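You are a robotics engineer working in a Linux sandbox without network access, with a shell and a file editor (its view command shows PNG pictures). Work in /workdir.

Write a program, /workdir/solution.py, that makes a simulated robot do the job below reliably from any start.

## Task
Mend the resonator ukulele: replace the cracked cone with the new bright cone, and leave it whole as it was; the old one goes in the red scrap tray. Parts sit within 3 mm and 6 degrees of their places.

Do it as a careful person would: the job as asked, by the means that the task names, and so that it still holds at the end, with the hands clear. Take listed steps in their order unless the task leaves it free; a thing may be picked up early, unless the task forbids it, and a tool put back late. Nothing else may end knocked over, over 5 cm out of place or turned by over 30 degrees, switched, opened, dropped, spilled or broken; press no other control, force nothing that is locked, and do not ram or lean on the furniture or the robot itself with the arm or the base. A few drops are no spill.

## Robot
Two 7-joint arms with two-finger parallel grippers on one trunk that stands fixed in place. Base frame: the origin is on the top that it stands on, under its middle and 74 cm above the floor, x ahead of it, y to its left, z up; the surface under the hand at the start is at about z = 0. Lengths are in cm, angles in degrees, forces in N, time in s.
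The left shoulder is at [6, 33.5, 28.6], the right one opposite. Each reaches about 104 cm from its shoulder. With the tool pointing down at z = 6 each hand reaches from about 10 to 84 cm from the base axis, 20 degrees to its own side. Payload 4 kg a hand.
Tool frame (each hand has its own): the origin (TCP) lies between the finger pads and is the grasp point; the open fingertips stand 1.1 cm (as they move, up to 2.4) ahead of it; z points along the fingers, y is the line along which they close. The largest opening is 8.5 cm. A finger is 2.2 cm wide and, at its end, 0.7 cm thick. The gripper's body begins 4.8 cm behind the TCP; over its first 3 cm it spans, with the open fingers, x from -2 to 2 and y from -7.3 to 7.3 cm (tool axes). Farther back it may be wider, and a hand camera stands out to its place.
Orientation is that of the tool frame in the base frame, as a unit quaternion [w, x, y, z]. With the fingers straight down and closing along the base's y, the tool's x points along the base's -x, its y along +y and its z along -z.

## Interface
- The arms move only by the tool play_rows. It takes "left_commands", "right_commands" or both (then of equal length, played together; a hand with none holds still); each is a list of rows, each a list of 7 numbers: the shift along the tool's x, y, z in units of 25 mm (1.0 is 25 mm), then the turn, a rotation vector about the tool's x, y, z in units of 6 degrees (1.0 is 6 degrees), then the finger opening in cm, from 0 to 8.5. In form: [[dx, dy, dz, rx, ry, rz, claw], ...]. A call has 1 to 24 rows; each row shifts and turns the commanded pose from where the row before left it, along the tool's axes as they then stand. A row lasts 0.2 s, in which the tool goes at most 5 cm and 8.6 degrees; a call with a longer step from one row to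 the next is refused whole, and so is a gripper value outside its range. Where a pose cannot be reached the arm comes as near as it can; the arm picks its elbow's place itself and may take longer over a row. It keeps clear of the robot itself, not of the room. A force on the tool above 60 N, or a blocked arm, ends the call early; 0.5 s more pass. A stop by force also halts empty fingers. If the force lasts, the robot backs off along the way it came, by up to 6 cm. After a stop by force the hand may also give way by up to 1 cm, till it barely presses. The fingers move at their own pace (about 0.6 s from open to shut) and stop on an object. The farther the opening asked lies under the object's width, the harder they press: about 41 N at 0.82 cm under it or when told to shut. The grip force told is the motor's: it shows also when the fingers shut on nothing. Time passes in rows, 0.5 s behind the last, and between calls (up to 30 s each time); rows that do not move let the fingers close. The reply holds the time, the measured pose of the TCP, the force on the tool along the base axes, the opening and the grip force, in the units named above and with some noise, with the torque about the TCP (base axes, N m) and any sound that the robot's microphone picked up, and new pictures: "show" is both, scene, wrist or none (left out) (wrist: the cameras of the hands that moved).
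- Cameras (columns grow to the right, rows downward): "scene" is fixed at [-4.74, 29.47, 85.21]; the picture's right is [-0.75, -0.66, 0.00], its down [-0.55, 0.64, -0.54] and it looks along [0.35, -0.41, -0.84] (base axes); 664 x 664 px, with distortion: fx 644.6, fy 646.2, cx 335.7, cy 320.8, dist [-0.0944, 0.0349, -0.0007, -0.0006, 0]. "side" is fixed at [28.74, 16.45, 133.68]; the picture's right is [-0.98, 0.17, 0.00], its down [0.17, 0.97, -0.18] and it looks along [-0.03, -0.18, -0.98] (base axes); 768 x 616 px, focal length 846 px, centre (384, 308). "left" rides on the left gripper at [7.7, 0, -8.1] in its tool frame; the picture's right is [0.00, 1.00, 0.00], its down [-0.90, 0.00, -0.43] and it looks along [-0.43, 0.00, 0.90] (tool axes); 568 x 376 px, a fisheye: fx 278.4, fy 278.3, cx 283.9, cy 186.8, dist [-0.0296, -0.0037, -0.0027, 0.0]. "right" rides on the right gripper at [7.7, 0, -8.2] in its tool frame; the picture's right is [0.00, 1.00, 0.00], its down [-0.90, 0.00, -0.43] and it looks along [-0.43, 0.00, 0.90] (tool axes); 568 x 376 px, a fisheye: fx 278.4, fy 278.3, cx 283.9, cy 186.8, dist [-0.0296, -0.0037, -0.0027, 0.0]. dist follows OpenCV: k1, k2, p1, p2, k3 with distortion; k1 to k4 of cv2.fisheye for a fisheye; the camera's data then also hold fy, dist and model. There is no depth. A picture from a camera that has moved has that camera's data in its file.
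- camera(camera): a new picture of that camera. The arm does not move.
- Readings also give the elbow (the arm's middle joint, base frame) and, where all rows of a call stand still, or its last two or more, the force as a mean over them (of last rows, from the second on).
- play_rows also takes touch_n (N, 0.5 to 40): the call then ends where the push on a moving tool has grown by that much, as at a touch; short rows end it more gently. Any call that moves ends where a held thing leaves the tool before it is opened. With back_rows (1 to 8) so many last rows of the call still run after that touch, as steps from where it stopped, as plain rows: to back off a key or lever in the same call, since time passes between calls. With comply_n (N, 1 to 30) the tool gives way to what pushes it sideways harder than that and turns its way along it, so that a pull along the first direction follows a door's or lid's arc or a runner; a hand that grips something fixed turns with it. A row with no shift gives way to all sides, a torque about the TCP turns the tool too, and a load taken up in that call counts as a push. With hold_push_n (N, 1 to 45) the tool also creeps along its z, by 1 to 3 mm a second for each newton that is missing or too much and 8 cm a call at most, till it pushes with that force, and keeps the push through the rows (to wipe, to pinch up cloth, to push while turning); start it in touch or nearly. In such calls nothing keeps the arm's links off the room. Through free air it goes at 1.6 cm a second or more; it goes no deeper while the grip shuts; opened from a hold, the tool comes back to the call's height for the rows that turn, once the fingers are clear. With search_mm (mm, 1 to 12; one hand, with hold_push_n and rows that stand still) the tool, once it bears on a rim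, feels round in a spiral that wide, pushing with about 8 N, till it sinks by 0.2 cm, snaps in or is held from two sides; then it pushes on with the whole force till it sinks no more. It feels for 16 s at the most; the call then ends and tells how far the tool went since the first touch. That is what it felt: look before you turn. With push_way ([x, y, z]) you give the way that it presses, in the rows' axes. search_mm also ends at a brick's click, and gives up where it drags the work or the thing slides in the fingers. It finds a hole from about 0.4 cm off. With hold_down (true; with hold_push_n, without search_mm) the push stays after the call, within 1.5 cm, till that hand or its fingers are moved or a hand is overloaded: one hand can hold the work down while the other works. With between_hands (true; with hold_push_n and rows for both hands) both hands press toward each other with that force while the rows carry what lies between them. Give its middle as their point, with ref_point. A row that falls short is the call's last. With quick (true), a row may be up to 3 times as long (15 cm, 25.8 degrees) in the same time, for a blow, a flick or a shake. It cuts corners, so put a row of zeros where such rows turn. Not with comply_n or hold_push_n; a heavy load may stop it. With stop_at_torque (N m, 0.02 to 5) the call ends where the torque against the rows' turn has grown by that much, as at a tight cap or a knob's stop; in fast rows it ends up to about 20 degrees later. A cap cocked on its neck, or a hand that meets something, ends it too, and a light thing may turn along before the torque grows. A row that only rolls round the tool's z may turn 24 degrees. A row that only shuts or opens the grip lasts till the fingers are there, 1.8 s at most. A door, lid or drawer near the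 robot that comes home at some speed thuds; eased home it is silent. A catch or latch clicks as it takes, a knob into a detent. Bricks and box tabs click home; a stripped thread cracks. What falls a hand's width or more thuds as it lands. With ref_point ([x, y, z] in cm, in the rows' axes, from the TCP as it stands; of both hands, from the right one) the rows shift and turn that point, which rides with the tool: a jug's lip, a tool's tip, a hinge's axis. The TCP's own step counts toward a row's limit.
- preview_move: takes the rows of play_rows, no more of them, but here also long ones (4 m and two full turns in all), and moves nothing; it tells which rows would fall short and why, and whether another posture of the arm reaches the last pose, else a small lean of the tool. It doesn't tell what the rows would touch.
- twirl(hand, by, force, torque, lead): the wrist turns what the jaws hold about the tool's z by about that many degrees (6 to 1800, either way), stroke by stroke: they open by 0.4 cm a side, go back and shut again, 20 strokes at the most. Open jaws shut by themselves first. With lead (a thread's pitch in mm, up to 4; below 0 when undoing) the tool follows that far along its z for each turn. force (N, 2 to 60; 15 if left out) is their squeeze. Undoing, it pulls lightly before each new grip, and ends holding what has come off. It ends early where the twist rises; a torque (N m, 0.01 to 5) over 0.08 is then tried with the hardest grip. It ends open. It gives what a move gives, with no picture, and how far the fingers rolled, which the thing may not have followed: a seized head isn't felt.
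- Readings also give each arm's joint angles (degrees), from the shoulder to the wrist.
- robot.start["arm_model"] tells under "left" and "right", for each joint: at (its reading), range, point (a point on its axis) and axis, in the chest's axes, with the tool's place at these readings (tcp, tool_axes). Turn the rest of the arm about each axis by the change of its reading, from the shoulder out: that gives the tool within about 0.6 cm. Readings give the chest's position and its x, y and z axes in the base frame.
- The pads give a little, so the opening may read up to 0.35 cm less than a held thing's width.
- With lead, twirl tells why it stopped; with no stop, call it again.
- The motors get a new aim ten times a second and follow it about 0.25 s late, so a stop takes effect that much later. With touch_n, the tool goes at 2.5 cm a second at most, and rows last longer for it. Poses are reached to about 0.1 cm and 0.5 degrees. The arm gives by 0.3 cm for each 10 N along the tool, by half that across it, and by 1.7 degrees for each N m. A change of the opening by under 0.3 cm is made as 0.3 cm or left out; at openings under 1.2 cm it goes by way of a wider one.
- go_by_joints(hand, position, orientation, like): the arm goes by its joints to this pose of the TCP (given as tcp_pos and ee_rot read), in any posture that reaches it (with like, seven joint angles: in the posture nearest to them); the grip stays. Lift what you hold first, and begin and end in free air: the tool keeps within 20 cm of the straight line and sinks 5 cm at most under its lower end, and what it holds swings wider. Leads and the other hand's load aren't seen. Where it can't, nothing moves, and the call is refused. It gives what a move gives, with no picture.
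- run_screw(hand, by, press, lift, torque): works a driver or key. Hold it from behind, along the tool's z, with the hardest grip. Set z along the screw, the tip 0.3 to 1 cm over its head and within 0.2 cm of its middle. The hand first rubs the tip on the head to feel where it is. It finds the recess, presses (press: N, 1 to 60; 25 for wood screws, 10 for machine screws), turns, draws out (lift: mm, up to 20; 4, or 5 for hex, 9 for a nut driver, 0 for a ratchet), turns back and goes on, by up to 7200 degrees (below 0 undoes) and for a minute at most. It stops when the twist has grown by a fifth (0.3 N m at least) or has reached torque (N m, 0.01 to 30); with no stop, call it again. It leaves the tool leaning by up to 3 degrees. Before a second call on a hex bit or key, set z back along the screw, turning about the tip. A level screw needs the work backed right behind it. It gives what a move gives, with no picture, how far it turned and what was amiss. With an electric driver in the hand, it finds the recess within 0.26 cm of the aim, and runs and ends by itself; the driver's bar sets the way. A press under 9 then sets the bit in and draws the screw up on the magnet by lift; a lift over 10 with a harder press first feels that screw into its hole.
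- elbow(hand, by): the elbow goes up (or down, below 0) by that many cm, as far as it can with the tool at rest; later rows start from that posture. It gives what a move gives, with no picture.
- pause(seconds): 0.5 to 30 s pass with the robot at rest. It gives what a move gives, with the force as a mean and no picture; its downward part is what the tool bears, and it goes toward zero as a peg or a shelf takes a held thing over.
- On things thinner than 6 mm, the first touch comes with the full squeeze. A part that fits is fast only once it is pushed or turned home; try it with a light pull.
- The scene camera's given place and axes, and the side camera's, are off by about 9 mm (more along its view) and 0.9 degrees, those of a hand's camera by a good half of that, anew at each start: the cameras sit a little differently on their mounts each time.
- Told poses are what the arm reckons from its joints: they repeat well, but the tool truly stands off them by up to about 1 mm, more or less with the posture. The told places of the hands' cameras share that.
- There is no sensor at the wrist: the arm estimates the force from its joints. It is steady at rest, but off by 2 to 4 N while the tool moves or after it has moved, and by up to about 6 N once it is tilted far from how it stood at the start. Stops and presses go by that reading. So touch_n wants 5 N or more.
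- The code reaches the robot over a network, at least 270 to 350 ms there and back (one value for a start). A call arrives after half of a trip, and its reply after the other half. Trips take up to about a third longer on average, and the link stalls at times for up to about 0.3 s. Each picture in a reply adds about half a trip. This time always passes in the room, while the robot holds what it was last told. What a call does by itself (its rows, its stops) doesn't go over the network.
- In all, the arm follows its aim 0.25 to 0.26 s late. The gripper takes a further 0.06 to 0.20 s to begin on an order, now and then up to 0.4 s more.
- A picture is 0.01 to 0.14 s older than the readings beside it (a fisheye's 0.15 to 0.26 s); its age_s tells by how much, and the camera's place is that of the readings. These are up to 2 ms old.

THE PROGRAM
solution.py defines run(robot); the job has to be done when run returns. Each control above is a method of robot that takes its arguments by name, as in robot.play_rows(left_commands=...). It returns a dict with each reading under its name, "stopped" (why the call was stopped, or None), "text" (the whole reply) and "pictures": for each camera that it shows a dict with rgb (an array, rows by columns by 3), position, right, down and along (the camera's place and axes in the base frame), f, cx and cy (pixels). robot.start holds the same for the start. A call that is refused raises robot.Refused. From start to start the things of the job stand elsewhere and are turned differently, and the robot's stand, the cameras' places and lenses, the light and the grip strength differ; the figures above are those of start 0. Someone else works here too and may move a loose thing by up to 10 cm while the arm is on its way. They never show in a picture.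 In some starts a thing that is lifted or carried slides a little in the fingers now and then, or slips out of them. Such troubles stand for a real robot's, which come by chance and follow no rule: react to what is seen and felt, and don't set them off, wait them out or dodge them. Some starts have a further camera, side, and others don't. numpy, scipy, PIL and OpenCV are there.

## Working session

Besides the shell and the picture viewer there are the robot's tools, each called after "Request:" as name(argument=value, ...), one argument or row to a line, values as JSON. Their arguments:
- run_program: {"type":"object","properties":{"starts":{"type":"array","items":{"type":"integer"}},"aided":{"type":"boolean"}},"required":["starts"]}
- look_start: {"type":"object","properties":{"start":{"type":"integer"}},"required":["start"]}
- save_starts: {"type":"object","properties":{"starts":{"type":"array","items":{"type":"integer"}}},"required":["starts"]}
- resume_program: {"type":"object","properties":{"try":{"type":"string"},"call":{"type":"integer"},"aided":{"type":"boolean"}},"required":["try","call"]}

Start 0 reads:
t: 0.0
left_tcp_pos: [43.91, 13.83, 26.92]
left_ee_rot: [0.001, 0.0, 1.0, 0.001]
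left_contact_force: [0.0, 0.0, 0.0]
left_torque: [0.0, 0.0, 0.0]
left_grip_width: 8.52
left_finger_force: 0.0
left_joint angles: [2.1, 21.6, -34.8, 91.2, 13.0, 71.3, 140.9]
left_elbow: [21.2, 33.12, 67.81]
right_tcp_pos: [41.65, -19.49, 27.3]
right_ee_rot: [0.0, 0.0, 1.0, 0.0]
right_contact_force: [0.0, 0.0, 0.0]
right_torque: [0.0, 0.0, 0.0]
right_grip_width: 8.52
right_finger_force: 0.2
right_joint angles: [-14.8, 17.6, -46.2, 98.1, 13.4, 70.1, 145.3]
right_elbow: [17.71, -36.8, 68.79]
chest position: [0.0, -0.0, 28.58]
chest axes: [[1.0, 0.0, 0.0], [0.0, 1.0, 0.0], [0.0, 0.0, 1.0]]
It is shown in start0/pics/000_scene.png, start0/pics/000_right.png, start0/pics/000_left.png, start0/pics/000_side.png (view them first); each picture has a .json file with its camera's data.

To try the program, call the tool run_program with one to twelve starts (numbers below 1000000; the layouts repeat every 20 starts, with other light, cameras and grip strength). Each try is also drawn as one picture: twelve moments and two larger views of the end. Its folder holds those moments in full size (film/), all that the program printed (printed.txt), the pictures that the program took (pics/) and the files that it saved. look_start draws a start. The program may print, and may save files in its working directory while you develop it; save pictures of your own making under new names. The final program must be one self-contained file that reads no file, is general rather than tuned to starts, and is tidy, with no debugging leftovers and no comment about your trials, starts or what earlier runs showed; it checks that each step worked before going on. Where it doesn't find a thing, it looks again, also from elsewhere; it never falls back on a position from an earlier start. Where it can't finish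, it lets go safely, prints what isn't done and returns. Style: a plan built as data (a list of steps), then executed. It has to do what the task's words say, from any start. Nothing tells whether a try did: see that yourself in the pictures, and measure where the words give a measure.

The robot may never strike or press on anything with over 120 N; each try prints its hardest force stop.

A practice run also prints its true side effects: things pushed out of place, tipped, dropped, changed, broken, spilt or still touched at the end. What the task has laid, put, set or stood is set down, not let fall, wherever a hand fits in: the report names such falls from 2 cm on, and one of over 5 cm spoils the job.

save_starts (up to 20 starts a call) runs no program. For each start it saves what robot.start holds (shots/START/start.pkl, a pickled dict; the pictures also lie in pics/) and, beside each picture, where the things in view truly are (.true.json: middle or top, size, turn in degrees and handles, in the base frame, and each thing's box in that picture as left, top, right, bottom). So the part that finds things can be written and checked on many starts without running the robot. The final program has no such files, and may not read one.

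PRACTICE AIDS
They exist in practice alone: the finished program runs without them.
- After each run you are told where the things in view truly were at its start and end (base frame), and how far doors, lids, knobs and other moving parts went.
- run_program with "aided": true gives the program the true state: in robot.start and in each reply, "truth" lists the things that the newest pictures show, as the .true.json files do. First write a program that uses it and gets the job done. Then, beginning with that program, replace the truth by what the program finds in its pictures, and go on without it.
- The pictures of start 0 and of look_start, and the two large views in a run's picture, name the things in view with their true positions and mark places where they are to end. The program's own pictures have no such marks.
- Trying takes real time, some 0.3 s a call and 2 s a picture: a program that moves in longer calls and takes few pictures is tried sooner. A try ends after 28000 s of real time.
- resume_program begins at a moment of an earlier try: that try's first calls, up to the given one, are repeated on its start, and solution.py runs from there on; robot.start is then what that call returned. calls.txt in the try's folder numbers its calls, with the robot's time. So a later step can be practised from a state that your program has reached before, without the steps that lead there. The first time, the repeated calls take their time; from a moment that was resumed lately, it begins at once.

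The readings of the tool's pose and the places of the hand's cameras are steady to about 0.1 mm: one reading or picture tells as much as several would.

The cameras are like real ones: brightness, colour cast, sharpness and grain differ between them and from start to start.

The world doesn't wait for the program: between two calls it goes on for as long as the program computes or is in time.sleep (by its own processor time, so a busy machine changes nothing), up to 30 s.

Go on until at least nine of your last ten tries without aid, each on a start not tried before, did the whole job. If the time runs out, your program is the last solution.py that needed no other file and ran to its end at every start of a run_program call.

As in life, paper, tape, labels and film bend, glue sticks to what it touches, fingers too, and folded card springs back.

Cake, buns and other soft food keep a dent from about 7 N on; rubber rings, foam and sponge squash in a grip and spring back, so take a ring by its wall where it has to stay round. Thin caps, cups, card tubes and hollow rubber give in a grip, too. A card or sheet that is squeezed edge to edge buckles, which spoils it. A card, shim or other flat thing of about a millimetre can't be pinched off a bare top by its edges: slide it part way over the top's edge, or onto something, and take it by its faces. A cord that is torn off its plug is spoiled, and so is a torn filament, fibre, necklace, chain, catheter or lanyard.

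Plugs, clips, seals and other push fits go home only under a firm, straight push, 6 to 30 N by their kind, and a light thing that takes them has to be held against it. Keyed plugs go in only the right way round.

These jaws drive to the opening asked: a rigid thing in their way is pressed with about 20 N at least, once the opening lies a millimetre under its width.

```bash
cd /workdir; ls -laR . | head -50; cat start0/pics/*.json
```

```text
.:
total 16
drwxr-xr-x  4 agent agent 4096 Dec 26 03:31 .
drwxr-xr-x 22 root  root  4096 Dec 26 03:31 ..
drwxr-xr-x  2 agent agent 4096 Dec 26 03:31 pics
drwxr-xr-x  3 agent agent 4096 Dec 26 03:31 start0

./pics:
total 8
drwxr-xr-x 2 agent agent 4096 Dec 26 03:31 .
drwxr-xr-x 4 agent agent 4096 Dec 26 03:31 ..

./start0:
total 12
drwxr-xr-x 3 agent agent 4096 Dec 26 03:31 .
drwxr-xr-x 4 agent agent 4096 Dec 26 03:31 ..
drwxr-xr-x 2 agent agent 4096 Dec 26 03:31 pics

./start0/pics:
total 1884
drwxr-xr-x 2 agent agent   4096 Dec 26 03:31 .
drwxr-xr-x 3 agent agent   4096 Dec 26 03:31 ..
-rw-r--r-- 1 agent agent    266 Jan  1  1970 000_left.json
-rw-r--r-- 1 agent agent 285626 Jan  1  1970 000_left.png
-rw-r--r-- 1 agent agent    269 Jan  1  1970 000_right.json
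-rw-r--r-- 1 agent agent 262845 Jan  1  1970 000_right.png
-rw-r--r-- 1 agent agent    272 Jan  1  1970 000_scene.json
-rw-r--r-- 1 agent agent 644174 Jan  1  1970 000_scene.png
-rw-r--r-- 1 agent agent    194 Jan  1  1970 000_side.json
-rw-r--r-- 1 agent agent 703406 Jan  1  1970 000_side.png
{"position": [36.22, 13.79, 35.06], "right": [0.0014, 1.0, 0.0019], "down": [0.9018, -0.0022, 0.4321], "along": [0.4321, 0.001, -0.9018], "f": 278.4, "cx": 283.9, "cy": 186.8, "fy": 278.3, "dist": [-0.0296, -0.0037, -0.0027, 0.0], "model": "fisheye", "age_s": 0.203}{"position": [33.98, -19.49, 35.51], "right": [0.0015, 1.0, -0.0005], "down": [0.9024, -0.001, 0.4309], "along": [0.4309, -0.0012, -0.9024], "f": 278.4, "cx": 283.9, "cy": 186.8, "fy": 278.3, "dist": [-0.0296, -0.0037, -0.0027, 0.0], "model": "fisheye", "age_s": 0.208}{"position": [-4.74, 29.47, 85.21], "right": [-0.7539, -0.657, 0.0], "down": [-0.5538, 0.6355, -0.5379], "along": [0.3534, -0.4056, -0.843], "f": 644.6, "cx": 335.7, "cy": 320.8, "fy": 646.2, "dist": [-0.0944, 0.0349, -0.0007, -0.0006, 0], "model": "radial", "age_s": 0.1}{"position": [28.74, 16.45, 133.68], "right": [-0.9849, 0.1734, 0.0], "down": [0.1704, 0.9681, -0.1838], "along": [-0.0319, -0.181, -0.983], "f": 846.2, "cx": 384.0, "cy": 308.0, "age_s": 0.097}
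```

View /workdir/start0/pics/000_scene.png

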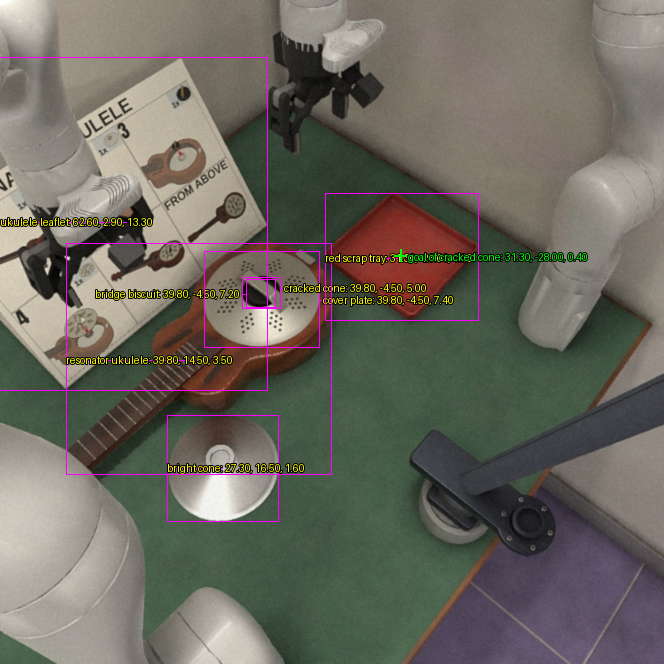

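View /workdir/start0/pics/000_right.png

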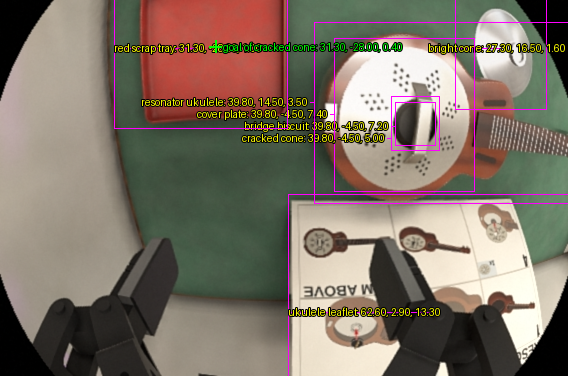

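View /workdir/start0/pics/000_left.png

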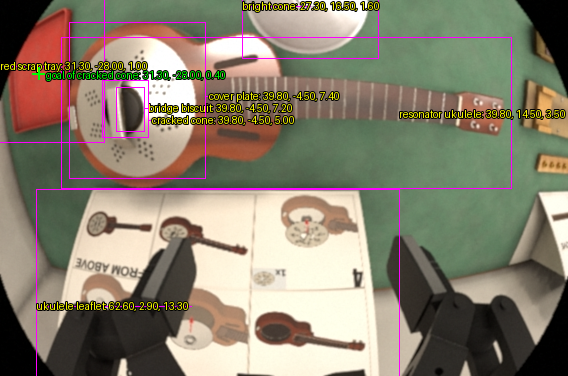

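View /workdir/start0/pics/000_side.png

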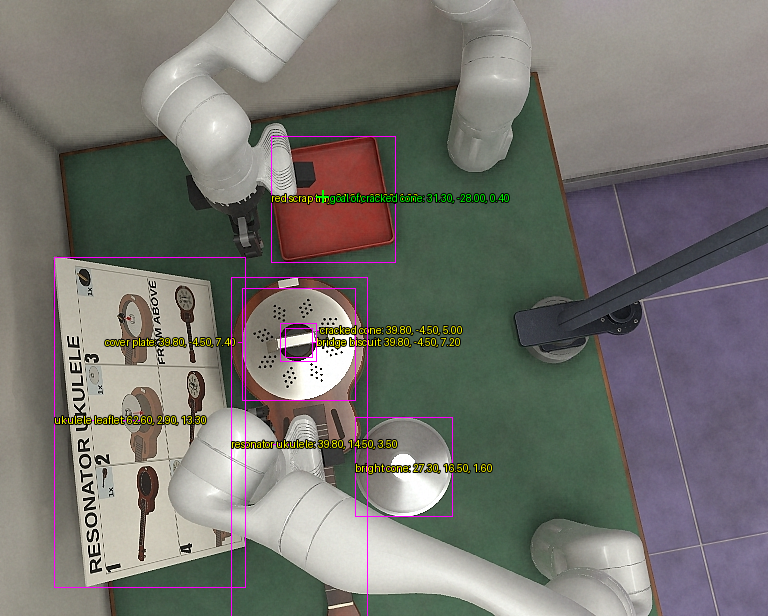

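Request:
save_starts(
  starts=[0,1,2,3,4,5,6,7,8,9,10,11,12,13,14,15,16,17,18,19],
)

```text
shots/0: start.pkl, pics/000_scene.true.json, pics/000_right.true.json, pics/000_left.true.json, pics/000_side.true.json
shots/1: start.pkl, pics/000_scene.true.json, pics/000_right.true.json, pics/000_left.true.json, pics/000_side.true.json
shots/2: start.pkl, pics/000_scene.true.json, pics/000_right.true.json, pics/000_left.true.json, pics/000_side.true.json
shots/3: start.pkl, pics/000_scene.true.json, pics/000_right.true.json, pics/000_left.true.json, pics/000_side.true.json
shots/4: start.pkl, pics/000_scene.true.json, pics/000_right.true.json, pics/000_left.true.json, pics/000_side.true.json
shots/5: start.pkl, pics/000_scene.true.json, pics/000_right.true.json, pics/000_left.true.json, pics/000_side.true.json
shots/6: start.pkl, pics/000_scene.true.json, pics/000_right.true.json, pics/000_left.true.json, pics/000_side.true.json
shots/7: start.pkl, pics/000_scene.true.json, pics/000_right.true.json, pics/000_left.true.json, pics/000_side.true.json
shots/8: start.pkl, pics/000_scene.true.json, pics/000_right.true.json, pics/000_left.true.json, pics/000_side.true.json
shots/9: start.pkl, pics/000_scene.true.json, pics/000_right.true.json, pics/000_left.true.json, pics/000_side.true.json
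shots/10: start.pkl, pics/000_scene.true.json, pics/000_right.true.json, pics/000_left.true.json, pics/000_side.true.json
shots/11: start.pkl, pics/000_scene.true.json, pics/000_right.true.json, pics/000_left.true.json, pics/000_side.true.json
shots/12: start.pkl, pics/000_scene.true.json, pics/000_right.true.json, pics/000_left.true.json, pics/000_side.true.json
shots/13: start.pkl, pics/000_scene.true.json, pics/000_right.true.json, pics/000_left.true.json, pics/000_side.true.json
shots/14: start.pkl, pics/000_scene.true.json, pics/000_right.true.json, pics/000_left.true.json, pics/000_side.true.json
shots/15: start.pkl, pics/000_scene.true.json, pics/000_right.true.json, pics/000_left.true.json, pics/000_side.true.json
shots/16: start.pkl, pics/000_scene.true.json, pics/000_right.true.json, pics/000_left.true.json, pics/000_side.true.json
shots/17: start.pkl, pics/000_scene.true.json, pics/000_right.true.json, pics/000_left.true.json, pics/000_side.true.json
shots/18: start.pkl, pics/000_scene.true.json, pics/000_right.true.json, pics/000_left.true.json, pics/000_side.true.json
shots/19: start.pkl, pics/000_scene.true.json, pics/000_right.true.json, pics/000_left.true.json, pics/000_side.true.json
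```

```bash
cd /workdir; ls -R shots | head -40; ls pics | head; nproc; free -g; python -c "import cv2,scipy,numpy;print(cv2.__version__,scipy.__version__,numpy.__version__)"; pip list 2>/dev/null
```

```text
shots:
0
1
10
11
12
13
14
15
16
17
18
19
2
3
4
5
6
7
8
9

shots/0:
pics
start.pkl

shots/0/pics:
000_left.json
000_left.png
000_left.true.json
000_right.json
000_right.png
000_right.true.json
000_scene.json
000_scene.png
000_scene.true.json
000_side.json
000_side.png
000_side.true.json

2
               total        used        free      shared  buff/cache   available
Mem:               3           0           3           0           0           3
Swap:              0           0           0
4.12.0 1.16.1 2.3.5
```

```bash
cd /workdir; cat shots/0/pics/000_scene.true.json; echo; python -c "
import pickle
s=pickle.load(open('shots/0/start.pkl','rb'))
for k,v in s.items():
    if k=='pictures':
        for c,p in v.items(): print(c,{a:(b if a!='rgb' else b.shape) for a,b in p.items()})
    else: print(k,':',v)
"
```

```text
{"time_s": 0.0, "things": [{"name": "bright cone", "centre": [27.3, 16.5, 1.6], "size": [15.1, 15.1, 3.1], "yaw": -90.0, "tilt": 0, "foot_top_z": [0.0, 3.1], "box": [167, 415, 278, 521]}, {"name": "bridge biscuit", "centre": [39.8, -4.5, 7.2], "size": [4.4, 4.4, 2.2], "yaw": -90.0, "tilt": 0, "foot_top_z": [6.1, 8.3], "box": [246, 279, 275, 307]}, {"name": "cover plate", "centre": [39.8, -4.5, 7.4], "size": [17.2, 17.2, 3.9], "yaw": -90.0, "tilt": 0, "foot_top_z": [5.4, 9.3], "box": [204, 251, 319, 347]}, {"name": "cracked cone", "centre": [39.8, -4.5, 5.0], "size": [15.1, 15.1, 3.1], "yaw": -90.0, "tilt": 0, "foot_top_z": [3.4, 6.5], "box": [242, 277, 280, 308]}, {"name": "red scrap tray", "top": [31.3, -28.0, 0.4], "size": [17.6, 17.6], "yaw":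 90.0}, {"name": "resonator ukulele", "centre": [39.8, 14.5, 3.5], "size": [58.6, 20.6, 7.0], "yaw": -90.0, "tilt": 0, "foot_top_z": [0.0, 7.0], "box": [66, 243, 331, 474]}, {"name": "ukulele leaflet", "centre": [62.6, 2.9, 13.3], "size": [42.0, 19.3, 26.5], "yaw": -91.0, "tilt": 0, "foot_top_z": [0.0, 26.5], "box": [-15, 57, 267, 390]}, {"name": "red scrap tray", "centre": [31.3, -28.0, 1.0], "size": [18.5, 18.5, 2.0], "yaw": -90.0, "tilt": 0, "foot_top_z": [0.0, 2.0], "box": [325, 193, 478, 320]}]}
stopped : None
text : t: 0.0
left_tcp_pos: [43.91, 13.83, 26.92]
left_ee_rot: [0.001, 0.0, 1.0, 0.001]
left_contact_force: [0.0, 0.0, 0.0]
left_torque: [0.0, 0.0, 0.0]
left_grip_width: 8.52
left_finger_force: 0.0
left_joint angles: [2.1, 21.6, -34.8, 91.2, 13.0, 71.3, 140.9]
left_elbow: [21.2, 33.12, 67.81]
right_tcp_pos: [41.65, -19.49, 27.3]
right_ee_rot: [0.0, 0.0, 1.0, 0.0]
right_contact_force: [0.0, 0.0, 0.0]
right_torque: [0.0, 0.0, 0.0]
right_grip_width: 8.52
right_finger_force: 0.2
right_joint angles: [-14.8, 17.6, -46.2, 98.1, 13.4, 70.1, 145.3]
right_elbow: [17.71, -36.8, 68.79]
chest position: [0.0, -0.0, 28.58]
chest axes: [[1.0, 0.0, 0.0], [0.0, 1.0, 0.0], [0.0, 0.0, 1.0]]
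t : 0.0
left_tcp_pos : [43.91, 13.83, 26.92]
left_ee_rot : [0.001, 0.0, 1.0, 0.001]
left_contact_force : [0.0, 0.0, 0.0]
left_torque : [0.0, 0.0, 0.0]
left_grip_width : 8.52
left_finger_force : 0.0
left_joint angles : [2.1, 21.6, -34.8, 91.2, 13.0, 71.3, 140.9]
left_elbow : [21.2, 33.12, 67.81]
right_tcp_pos : [41.65, -19.49, 27.3]
right_ee_rot : [0.0, 0.0, 1.0, 0.0]
right_contact_force : [0.0, 0.0, 0.0]
right_torque : [0.0, 0.0, 0.0]
right_grip_width : 8.52
right_finger_force : 0.2
right_joint angles : [-14.8, 17.6, -46.2, 98.1, 13.4, 70.1, 145.3]
right_elbow : [17.71, -36.8, 68.79]
chest position : [0.0, -0.0, 28.58]
chest axes : [[1.0, 0.0, 0.0], [0.0, 1.0, 0.0], [0.0, 0.0, 1.0]]
scene {'position': array([-4.74, 29.47, 85.21]), 'right': array([-0.7539, -0.657 ,  0.    ]), 'down': array([-0.5538,  0.6355, -0.5379]), 'along': array([ 0.3534, -0.4056, -0.843 ]), 'f': 644.6, 'cx': 335.7, 'cy': 320.8, 'fy': 646.2, 'dist': array([-0.0944,  0.0349, -0.0007, -0.0006,  0.    ]), 'model': 'radial', 'age_s': 0.1, 'rgb': (664, 664, 3)}
right {'position': array([ 33.98, -19.49,  35.51]), 'right': array([ 1.5e-03,  1.0e+00, -5.0e-04]), 'down': array([ 0.9024, -0.001 ,  0.4309]), 'along': array([ 0.4309, -0.0012, -0.9024]), 'f': 278.4, 'cx': 283.9, 'cy': 186.8, 'fy': 278.3, 'dist': array([-0.0296, -0.0037, -0.0027,  0.    ]), 'model': 'fisheye', 'age_s': 0.208, 'rgb': (376, 568, 3)}
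left {'position': array([36.22, 13.79, 35.06]), 'right': array([0.0014, 1.    , 0.0019]), 'down': array([ 0.9018, -0.0022,  0.4321]), 'along': array([ 0.4321,  0.001 , -0.9018]), 'f': 278.4, 'cx': 283.9, 'cy': 186.8, 'fy': 278.3, 'dist': array([-0.0296, -0.0037, -0.0027,  0.    ]), 'model': 'fisheye', 'age_s': 0.203, 'rgb': (376, 568, 3)}
side {'position': array([ 28.74,  16.45, 133.68]), 'right': array([-0.9849,  0.1734,  0.    ]), 'down': array([ 0.1704,  0.9681, -0.1838]), 'along': array([-0.0319, -0.181 , -0.983 ]), 'f': 846.2, 'cx': 384.0, 'cy': 308.0, 'age_s': 0.097, 'rgb': (616, 768, 3)}
arm_model : {'left': {'at': [2.11, 21.58, -34.76, 91.2, 12.96, 71.26, 140.85], 'range': [[-175.0, 175.0], [-126.0, 126.0], [-175.0, 175.0], [2.0, 145.0], [-175.0, 175.0], [-117.0, 117.0], [-175.0, 175.0]], 'point': [[6.0, 33.0, -12.83], [6.02, 33.54, 0.0], [13.78, 33.89, 19.57], [21.15, 33.09, 39.26], [36.1, 20.13, 32.7], [43.87, 13.78, 29.29], [43.89, 13.81, 12.54]], 'axis': [[0.0, 0.0, -1.0], [0.0369, 0.9993, 0.0], [0.3675, -0.0136, 0.9299], [0.5602, 0.8014, -0.2097], [0.7345, -0.5975, -0.3216], [0.6318, 0.7752, 0.0026], [0.0014, 0.0023, -1.0]], 'slides': [False, False, False, False, False, False, False], 'tcp': [43.9, 13.84, -1.66], 'tool_axes': [[-1.0, 0.0005, -0.0014], [0.0005, 1.0, 0.0023], [0.0014, 0.0023, -1.0]]}, 'right': {'at': [-14.82, 17.59, -46.2, 98.07, 13.42, 70.07, 145.32], 'range': [[-175.0, 175.0], [-126.0, 126.0], [-175.0, 175.0], [2.0, 145.0], [-175.0, 175.0], [-117.0, 117.0], [-175.0, 175.0]], 'point': [[6.0, -33.0, -12.83], [5.86, -33.52, 0.0], [11.85, -35.76, 20.06], [17.68, -36.85, 40.25], [33.49, -25.17, 33.28], [41.67, -19.49, 29.67], [41.66, -19.47, 12.93]], 'axis': [[0.0, 0.0, 1.0], [0.2557, 0.9668, 0.0], [-0.2922, 0.0773, -0.9532], [-0.4882, 0.845, 0.2182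], [-0.7732, -0.5347, 0.341], [-0.5688, 0.8225, 0.0], [0.0001, 0.0, 1.0]], 'slides': [False, False, False, False, False, False, False], 'tcp': [41.66, -19.47, -1.28], 'tool_axes': [[-1.0, 0.0003, 0.0001], [0.0003, 1.0, 0.0], [-0.0001, 0.0, -1.0]]}}
```

```bash
cd /workdir; mkdir -p tmp; python -c "
import cv2,numpy as np
for c in ['scene','side']:
  for h in range(2):
    ims=[]
    for i in range(h*10,h*10+10):
        im=cv2.imread(f'shots/{i}/pics/000_{c}.png')
        im=cv2.resize(im,(440,440 if c=='scene' else 353),interpolation=cv2.INTER_AREA)
        cv2.putText(im,str(i),(5,25),0,0.9,(0,255,255),2)
        ims.append(im)
    ims+= [np.zeros_like(ims[0])]*2
    cv2.imwrite(f'tmp/{c}{h}.png',np.vstack([np.hstack(ims[j*4:j*4+4]) for j in range(3)]))
"
python - <<'E'
import json,glob
for i in range(20):
    d={}
    for f in glob.glob(f'/workdir/shots/{i}/pics/*.true.json'):
        t=json.load(open(f))
        t=t if isinstance(t,list) else t.get('things',t)
        for x in t: d[x['name']]=x
    print(i)
    for k,x in d.items(): print('   ',{a:b for a,b in x.items() if a!='box'})
    if i>2: break
E
```

```text
0
    {'name': 'bright cone', 'centre': [27.3, 16.5, 1.6], 'size': [15.1, 15.1, 3.1], 'yaw': -90.0, 'tilt': 0, 'foot_top_z': [0.0, 3.1]}
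    {'name': 'bridge biscuit', 'centre': [39.8, -4.5, 7.2], 'size': [4.4, 4.4, 2.2], 'yaw': -90.0, 'tilt': 0, 'foot_top_z': [6.1, 8.3]}
    {'name': 'cover plate', 'centre': [39.8, -4.5, 7.4], 'size': [17.2, 17.2, 3.9], 'yaw': -90.0, 'tilt': 0, 'foot_top_z': [5.4, 9.3]}
    {'name': 'cracked cone', 'centre': [39.8, -4.5, 5.0], 'size': [15.1, 15.1, 3.1], 'yaw': -90.0, 'tilt': 0, 'foot_top_z': [3.4, 6.5]}
    {'name': 'red scrap tray', 'centre': [31.3, -28.0, 1.0], 'size': [18.5, 18.5, 2.0], 'yaw': -90.0, 'tilt': 0, 'foot_top_z': [0.0, 2.0]}
    {'name': 'resonator ukulele', 'centre': [39.8, 14.5, 3.5], 'size': [58.6, 20.6, 7.0], 'yaw': -90.0, 'tilt': 0, 'foot_top_z': [0.0, 7.0]}
    {'name': 'ukulele leaflet', 'centre': [62.6, 2.9, 13.3], 'size': [42.0, 19.3, 26.5], 'yaw': -91.0, 'tilt': 0, 'foot_top_z': [0.0, 26.5]}
1
    {'name': 'bright cone', 'centre': [27.3, 11.5, 1.6], 'size': [15.1, 15.1, 3.1], 'yaw': -90.0, 'tilt': 0, 'foot_top_z': [0.0, 3.1]}
    {'name': 'bridge biscuit', 'centre': [39.8, -9.5, 7.2], 'size': [4.4, 4.4, 2.2], 'yaw': -90.0, 'tilt': 0, 'foot_top_z': [6.1, 8.3]}
    {'name': 'cover plate', 'centre': [39.8, -9.5, 7.4], 'size': [17.2, 17.2, 3.9], 'yaw': -90.0, 'tilt': 0, 'foot_top_z': [5.4, 9.3]}
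    {'name': 'cracked cone', 'centre': [39.8, -9.5, 5.0], 'size': [15.1, 15.1, 3.1], 'yaw': -90.0, 'tilt': 0, 'foot_top_z': [3.4, 6.5]}
    {'name': 'red scrap tray', 'centre': [31.3, -33.0, 1.0], 'size': [18.5, 18.5, 2.0], 'yaw': -90.0, 'tilt': 0, 'foot_top_z': [0.0, 2.0]}
    {'name': 'resonator ukulele', 'centre': [39.8, 9.5, 3.5], 'size': [58.6, 20.6, 7.0], 'yaw': -90.0, 'tilt': 0, 'foot_top_z': [0.0, 7.0]}
    {'name': 'ukulele leaflet', 'centre': [61.7, 3.9, 13.3], 'size': [42.0, 19.3, 26.5], 'yaw': -89.0, 'tilt': 0, 'foot_top_z': [0.0, 26.5]}
2
    {'name': 'bright cone', 'centre': [22.3, 11.5, 1.6], 'size': [15.1, 15.1, 3.1], 'yaw': -90.0, 'tilt': 0, 'foot_top_z': [0.0, 3.1]}
    {'name': 'bridge biscuit', 'centre': [34.8, -9.5, 7.2], 'size': [4.4, 4.4, 2.2], 'yaw': -90.0, 'tilt': 0, 'foot_top_z': [6.1, 8.3]}
    {'name': 'cover plate', 'centre': [34.8, -9.5, 7.4], 'size': [17.2, 17.2, 3.9], 'yaw': -90.0, 'tilt': 0, 'foot_top_z': [5.4, 9.3]}
    {'name': 'cracked cone', 'centre': [34.8, -9.5, 5.0], 'size': [15.1, 15.1, 3.1], 'yaw': -90.0, 'tilt': 0, 'foot_top_z': [3.4, 6.5]}
    {'name': 'red scrap tray', 'centre': [26.3, -33.0, 1.0], 'size': [18.5, 18.5, 2.0], 'yaw': -90.0, 'tilt': 0, 'foot_top_z': [0.0, 2.0]}
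    {'name': 'ukulele leaflet', 'centre': [57.0, -2.8, 13.3], 'size': [42.0, 19.3, 26.5], 'yaw': -89.0, 'tilt': 0, 'foot_top_z': [0.0, 26.5]}
    {'name': 'resonator ukulele', 'centre': [34.8, 9.5, 3.5], 'size': [58.6, 20.6, 7.0], 'yaw': -90.0, 'tilt': 0, 'foot_top_z': [0.0, 7.0]}
3
    {'name': 'bright cone', 'centre': [27.3, 16.5, 1.6], 'size': [15.1, 15.1, 3.1], 'yaw': -90.0, 'tilt': 0, 'foot_top_z': [0.0, 3.1]}
    {'name': 'bridge biscuit', 'centre': [39.8, -4.5, 7.2], 'size': [4.4, 4.4, 2.2], 'yaw': -90.0, 'tilt': 0, 'foot_top_z': [6.1, 8.3]}
    {'name': 'cover plate', 'centre': [39.8, -4.5, 7.4], 'size': [17.2, 17.2, 3.9], 'yaw': -90.0, 'tilt': 0, 'foot_top_z': [5.4, 9.3]}
    {'name': 'cracked cone', 'centre': [39.8, -4.5, 5.0], 'size': [15.1, 15.1, 3.1], 'yaw': -90.0, 'tilt': 0, 'foot_top_z': [3.4, 6.5]}
    {'name': 'red scrap tray', 'centre': [31.3, -28.0, 1.0], 'size': [18.5, 18.5, 2.0], 'yaw': -90.0, 'tilt': 0, 'foot_top_z': [0.0, 2.0]}
    {'name': 'resonator ukulele', 'centre': [39.8, 14.5, 3.5], 'size': [58.6, 20.6, 7.0], 'yaw': -90.0, 'tilt': 0, 'foot_top_z': [0.0, 7.0]}
    {'name': 'ukulele leaflet', 'centre': [62.4, -1.4, 13.3], 'size': [42.0, 19.3, 26.5], 'yaw': -91.0, 'tilt': 0, 'foot_top_z': [0.0, 26.5]}
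```

View /workdir/tmp/scene0.png

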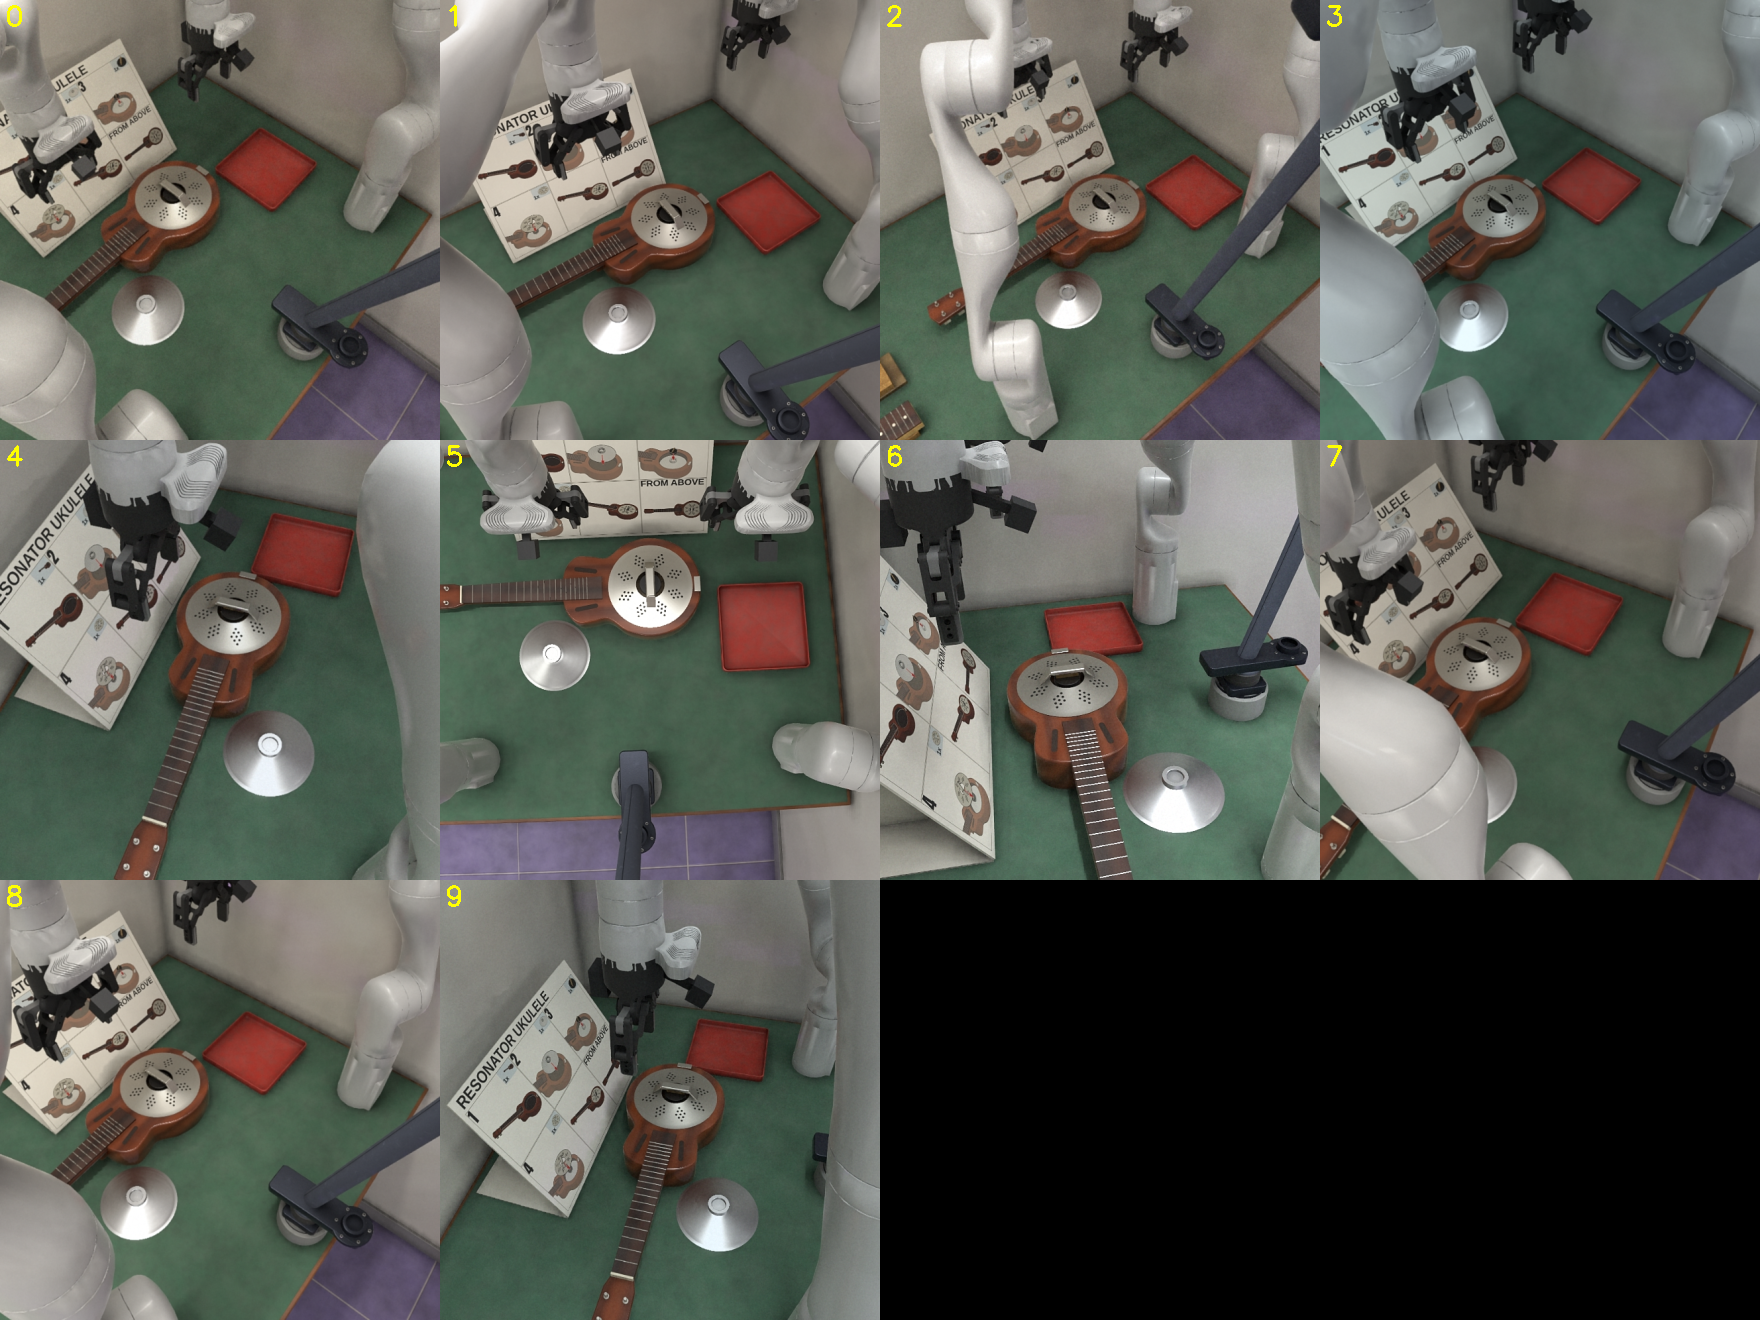

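View /workdir/tmp/scene1.png

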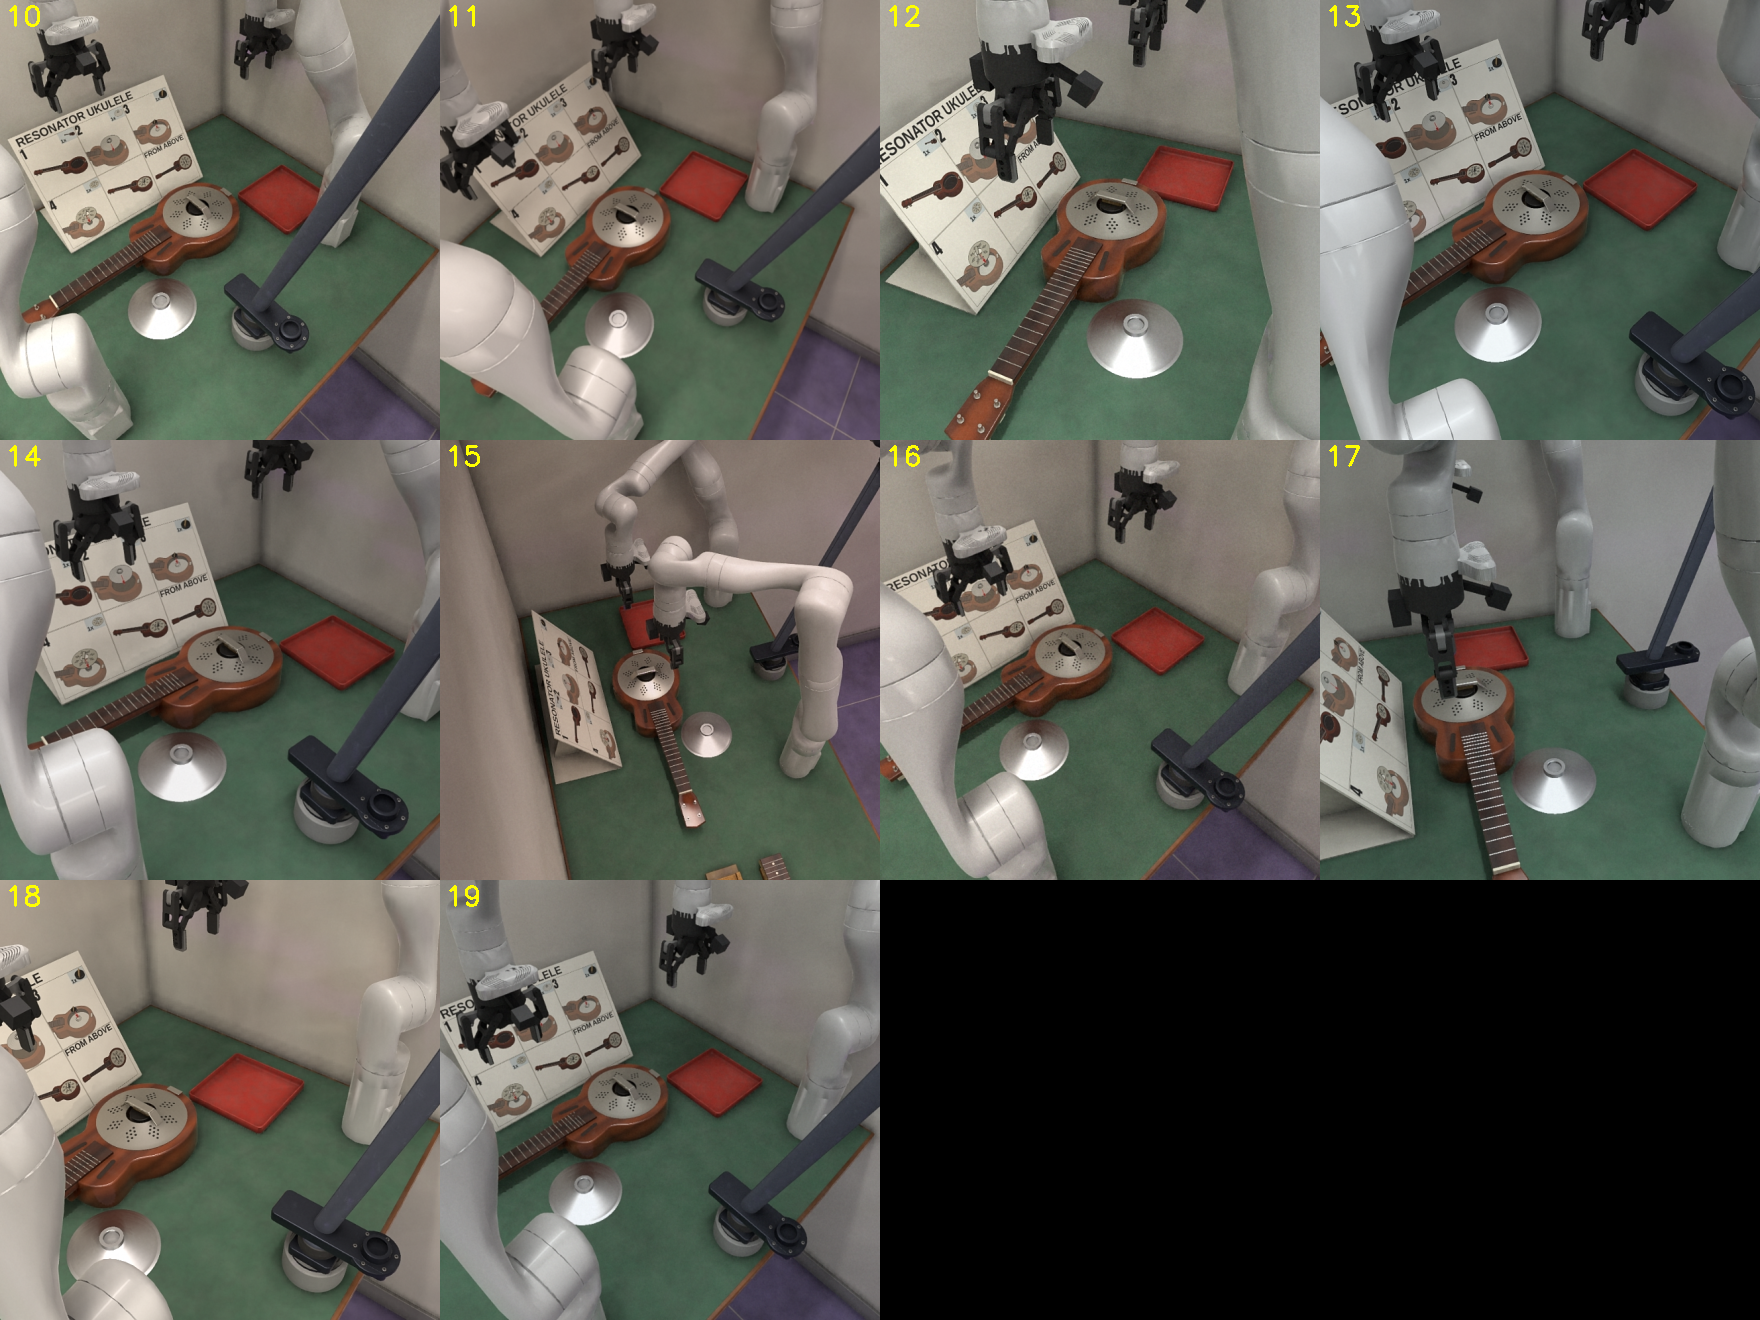

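```bash
cd /workdir; python - <<'E'
import json,glob,pickle
for i in range(20):
    d={}
    for f in glob.glob(f'/workdir/shots/{i}/pics/*.true.json'):
        for x in json.load(open(f))['things']:
            if 'centre' in x: d[x['name']]=x
    s=pickle.load(open(f'shots/{i}/start.pkl','rb'))
    print(i,' | '.join(f"{k.split()[0][:5]} {d[k]['centre'][:2]} {d[k]['yaw']}" for k in ['cover plate','resonator ukulele','bright cone','red scrap tray','ukulele leaflet'] if k in d), [k for k in d if k not in ['cover plate','resonator ukulele','bright cone','red scrap tray','ukulele leaflet','cracked cone','bridge biscuit']])
    print('     ',s['left_tcp_pos'],s['right_tcp_pos'],s['chest position'],s['pictures']['scene']['position'],list(s['pictures']), d['cover plate']['size'],d['bright cone']['size'],d['cover plate']['foot_top_z'])
E
```

```text
0 cover [39.8, -4.5] -90.0 | reson [39.8, 14.5] -90.0 | brigh [27.3, 16.5] -90.0 | red [31.3, -28.0] -90.0 | ukule [62.6, 2.9] -91.0 []
      [43.91, 13.83, 26.92] [41.65, -19.49, 27.3] [0.0, -0.0, 28.58] [-4.74 29.47 85.21] ['scene', 'right', 'left', 'side'] [17.2, 17.2, 3.9] [15.1, 15.1, 3.1] [5.4, 9.3]
1 cover [39.8, -9.5] -90.0 | reson [39.8, 9.5] -90.0 | brigh [27.3, 11.5] -90.0 | red [31.3, -33.0] -90.0 | ukule [61.7, 3.9] -89.0 []
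      [36.64, 8.52, 36.86] [52.64, -39.25, 29.28] [0.01, 0.01, 28.57] [-10.02  26.87  85.1 ] ['scene', 'right', 'left', 'side'] [17.2, 17.2, 3.9] [15.1, 15.1, 3.1] [5.4, 9.3]
2 cover [34.8, -9.5] -90.0 | reson [34.8, 9.5] -90.0 | brigh [22.3, 11.5] -90.0 | red [26.3, -33.0] -90.0 | ukule [57.0, -2.8] -89.0 []
      [45.91, 2.56, 36.94] [38.23, -25.6, 35.99] [0.01, -0.0, 28.58] [-31.3   44.   106.82] ['scene', 'right', 'left', 'side'] [17.2, 17.2, 3.9] [15.1, 15.1, 3.1] [5.4, 9.3]
3 cover [39.8, -4.5] -90.0 | reson [39.8, 14.5] -90.0 | brigh [27.3, 16.5] -90.0 | red [31.3, -28.0] -90.0 | ukule [62.4, -1.4] -91.0 []
      [36.7, 8.31, 36.49] [40.9, -20.96, 35.9] [-0.02, -0.0, 28.57] [-9.09 33.49 80.31] ['scene', 'right', 'left', 'side'] [17.2, 17.2, 3.9] [15.1, 15.1, 3.1] [5.4, 9.3]
4 cover [39.8, -4.5] -90.0 | reson [39.8, 14.5] -90.0 | brigh [27.3, 16.5] -90.0 | red [31.3, -28.0] -90.0 | ukule [62.4, -0.4] -93.0 []
      [43.34, 15.35, 35.78] [44.91, -30.57, 30.37] [-0.0, -0.0, 28.58] [24.72 48.64 79.36] ['scene', 'right', 'left', 'side'] [17.2, 17.2, 3.9] [15.1, 15.1, 3.1] [5.4, 9.3]
5 cover [39.8, -4.5] -90.0 | reson [39.8, 14.5] -90.0 | brigh [27.3, 16.5] -90.0 | red [31.3, -28.0] -90.0 | ukule [62.4, 3.5] -90.0 []
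      [44.51, 11.51, 29.54] [41.74, -19.45, 33.21] [0.01, -0.0, 28.58] [ 13.92  -4.15 100.01] ['scene', 'right', 'left', 'side'] [17.2, 17.2, 3.9] [15.1, 15.1, 3.1] [5.4, 9.3]
6 cover [29.8, -4.5] -90.0 | reson [29.8, 14.5] -90.0 | brigh [17.3, 16.5] -90.0 | red [21.3, -28.0] -90.0 | ukule [53.2, 2.0] -91.0 []
      [43.8, 13.94, 32.38] [38.23, -25.6, 30.99] [-0.01, 0.01, 28.57] [36.85 62.41 58.56] ['scene', 'right', 'left', 'side'] [17.2, 17.2, 3.9] [15.1, 15.1, 3.1] [5.4, 9.3]
7 cover [39.8, -4.5] -90.0 | reson [39.8, 14.5] -90.0 | brigh [27.3, 16.5] -90.0 | red [31.3, -28.0] -90.0 | ukule [61.5, -10.4] -90.0 []
      [45.01, 9.35, 27.06] [41.27, -20.31, 33.26] [0.02, -0.01, 28.58] [-0.95 41.23 79.61] ['scene', 'right', 'left', 'side'] [17.2, 17.2, 3.9] [15.1, 15.1, 3.1] [5.4, 9.3]
8 cover [39.8, -4.5] -90.0 | reson [39.8, 14.5] -90.0 | brigh [27.3, 16.5] -90.0 | red [31.3, -28.0] -90.0 | ukule [62.0, -4.0] -89.0 []
      [36.09, 10.46, 36.81] [40.03, -22.61, 34.64] [0.0, 0.0, 28.58] [-6.6  31.88 82.91] ['scene', 'right', 'left', 'side'] [17.2, 17.2, 3.9] [15.1, 15.1, 3.1] [5.4, 9.3]
9 cover [34.8, -9.5] -90.0 | reson [34.8, 9.5] -90.0 | brigh [22.3, 11.5] -90.0 | red [26.3, -33.0] -90.0 | ukule [57.2, -2.3] -92.0 []
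      [36.73, 8.01, 34.38] [50.28, -38.46, 35.78] [-0.01, -0.01, 28.56] [21.85 53.08 74.74] ['scene', 'right', 'left', 'side'] [17.2, 17.2, 3.9] [15.1, 15.1, 3.1] [5.4, 9.3]
10 cover [29.8, -9.5] -90.0 | reson [29.8, 9.5] -90.0 | brigh [17.3, 11.5] -90.0 | red [21.3, -33.0] -90.0 | ukule [53.3, -1.6] -91.0 []
      [45.59, 5.81, 36.95] [42.23, -41.52, 27.51] [-0.01, -0.0, 28.61] [-23.41  29.73  77.13] ['scene', 'right', 'left', 'side'] [17.2, 17.2, 3.9] [15.1, 15.1, 3.1] [5.4, 9.3]
11 cover [29.8, -4.5] -90.0 | reson [29.8, 14.5] -90.0 | brigh [17.3, 16.5] -90.0 | red [21.3, -28.0] -90.0 | ukule [52.8, -7.4] -91.0 []
      [43.19, 15.85, 31.16] [41.2, -20.44, 32.06] [-0.0, 0.01, 28.57] [-7.93 38.1  82.54] ['scene', 'right', 'left', 'side'] [17.2, 17.2, 3.9] [15.1, 15.1, 3.1] [5.4, 9.3]
12 cover [39.8, -4.5] -90.0 | reson [39.8, 14.5] -90.0 | brigh [27.3, 16.5] -90.0 | red [31.3, -28.0] -90.0 | ukule [62.4, 2.2] -89.0 []
      [42.41, 17.68, 30.28] [40.21, -22.33, 29.95] [-0.01, -0.02, 28.57] [14.38 61.67 62.38] ['scene', 'right', 'left', 'side'] [17.2, 17.2, 3.9] [15.1, 15.1, 3.1] [5.4, 9.3]
13 cover [39.8, -9.5] -90.0 | reson [39.8, 9.5] -90.0 | brigh [27.3, 11.5] -90.0 | red [31.3, -33.0] -90.0 | ukule [62.0, -2.8] -92.0 []
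      [54.06, 5.65, 29.14] [37.46, -26.64, 34.01] [-0.02, 0.02, 28.57] [-10.58  37.05  71.91] ['scene', 'right', 'left', 'side'] [17.2, 17.2, 3.9] [15.1, 15.1, 3.1] [5.4, 9.3]
14 cover [34.8, -9.5] -90.0 | reson [34.8, 9.5] -90.0 | brigh [22.3, 11.5] -90.0 | red [26.3, -33.0] -90.0 | ukule [58.1, 0.6] -90.0 []
      [44.93, 9.62, 27.84] [51.36, -35.03, 29.42] [0.01, -0.0, 28.6] [-22.87  39.15  64.37] ['scene', 'right', 'left', 'side'] [17.2, 17.2, 3.9] [15.1, 15.1, 3.1] [5.4, 9.3]
15 cover [39.8, -4.5] -90.0 | reson [39.8, 14.5] -90.0 | brigh [27.3, 16.5] -90.0 | red [31.3, -28.0] -90.0 | ukule [63.0, -1.4] -91.0 []
      [36.7, 8.53, 35.06] [41.81, -19.31, 27.97] [-0.0, 0.02, 28.56] [ 60.36  83.3  143.29] ['scene', 'right', 'left', 'side'] [17.2, 17.2, 3.9] [15.1, 15.1, 3.1] [5.4, 9.3]
16 cover [39.8, -4.5] -90.0 | reson [39.8, 14.5] -90.0 | brigh [27.3, 16.5] -90.0 | red [31.3, -28.0] -90.0 | ukule [62.1, 4.4] -90.0 []
      [44.29, 12.32, 28.59] [38.84, -24.55, 31.34] [0.0, 0.01, 28.6] [-16.04  35.49  75.24] ['scene', 'right', 'left', 'side'] [17.2, 17.2, 3.9] [15.1, 15.1, 3.1] [5.4, 9.3]
17 cover [39.8, -4.5] -90.0 | reson [39.8, 14.5] -90.0 | brigh [27.3, 16.5] -90.0 | red [31.3, -28.0] -90.0 | ukule [62.1, 0.9] -88.0 []
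      [43.24, 15.51, 26.15] [40.04, -22.57, 31.21] [0.0, -0.0, 28.57] [43.55 63.78 57.79] ['scene', 'right', 'left', 'side'] [17.2, 17.2, 3.9] [15.1, 15.1, 3.1] [5.4, 9.3]
18 cover [39.8, -4.5] -90.0 | reson [39.8, 14.5] -90.0 | brigh [27.3, 16.5] -90.0 | red [31.3, -28.0] -90.0 | ukule [63.7, 2.0] -90.0 []
      [42.71, 17.0, 31.2] [39.97, -22.85, 35.44] [0.01, 0.01, 28.59] [-12.52  41.87  70.87] ['scene', 'right', 'left', 'side'] [17.2, 17.2, 3.9] [15.1, 15.1, 3.1] [5.4, 9.3]
19 cover [39.8, -4.5] -90.0 | reson [39.8, 14.5] -90.0 | brigh [27.3, 16.5] -90.0 | red [31.3, -28.0] -90.0 | ukule [63.7, 2.0] -90.0 []
      [42.68, 17.11, 29.14] [39.61, -23.38, 29.71] [-0.01, -0.01, 28.57] [-15.55  36.37  73.2 ] ['scene', 'right', 'left', 'side'] [17.2, 17.2, 3.9] [15.1, 15.1, 3.1] [5.4, 9.3]
```

```bash
cd /workdir; python -c "
import cv2,numpy as np
im=cv2.imread('shots/10/pics/000_scene.png')
a=cv2.resize(im[100:400,0:330],None,fx=4,fy=4,interpolation=cv2.INTER_CUBIC)
cv2.imwrite('tmp/a.png',a)
im=cv2.imread('shots/12/pics/000_scene.png')
a=cv2.resize(im[250:600,220:480],None,fx=3.4,fy=3.4,interpolation=cv2.INTER_CUBIC)
im=cv2.imread('shots/6/pics/000_scene.png')
b=cv2.resize(im[270:620,170:540],None,fx=3.4,fy=3.4,interpolation=cv2.INTER_CUBIC)
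cv2.imwrite('tmp/b.png',np.hstack([a,b]))
"
```

```text
(no output)
```

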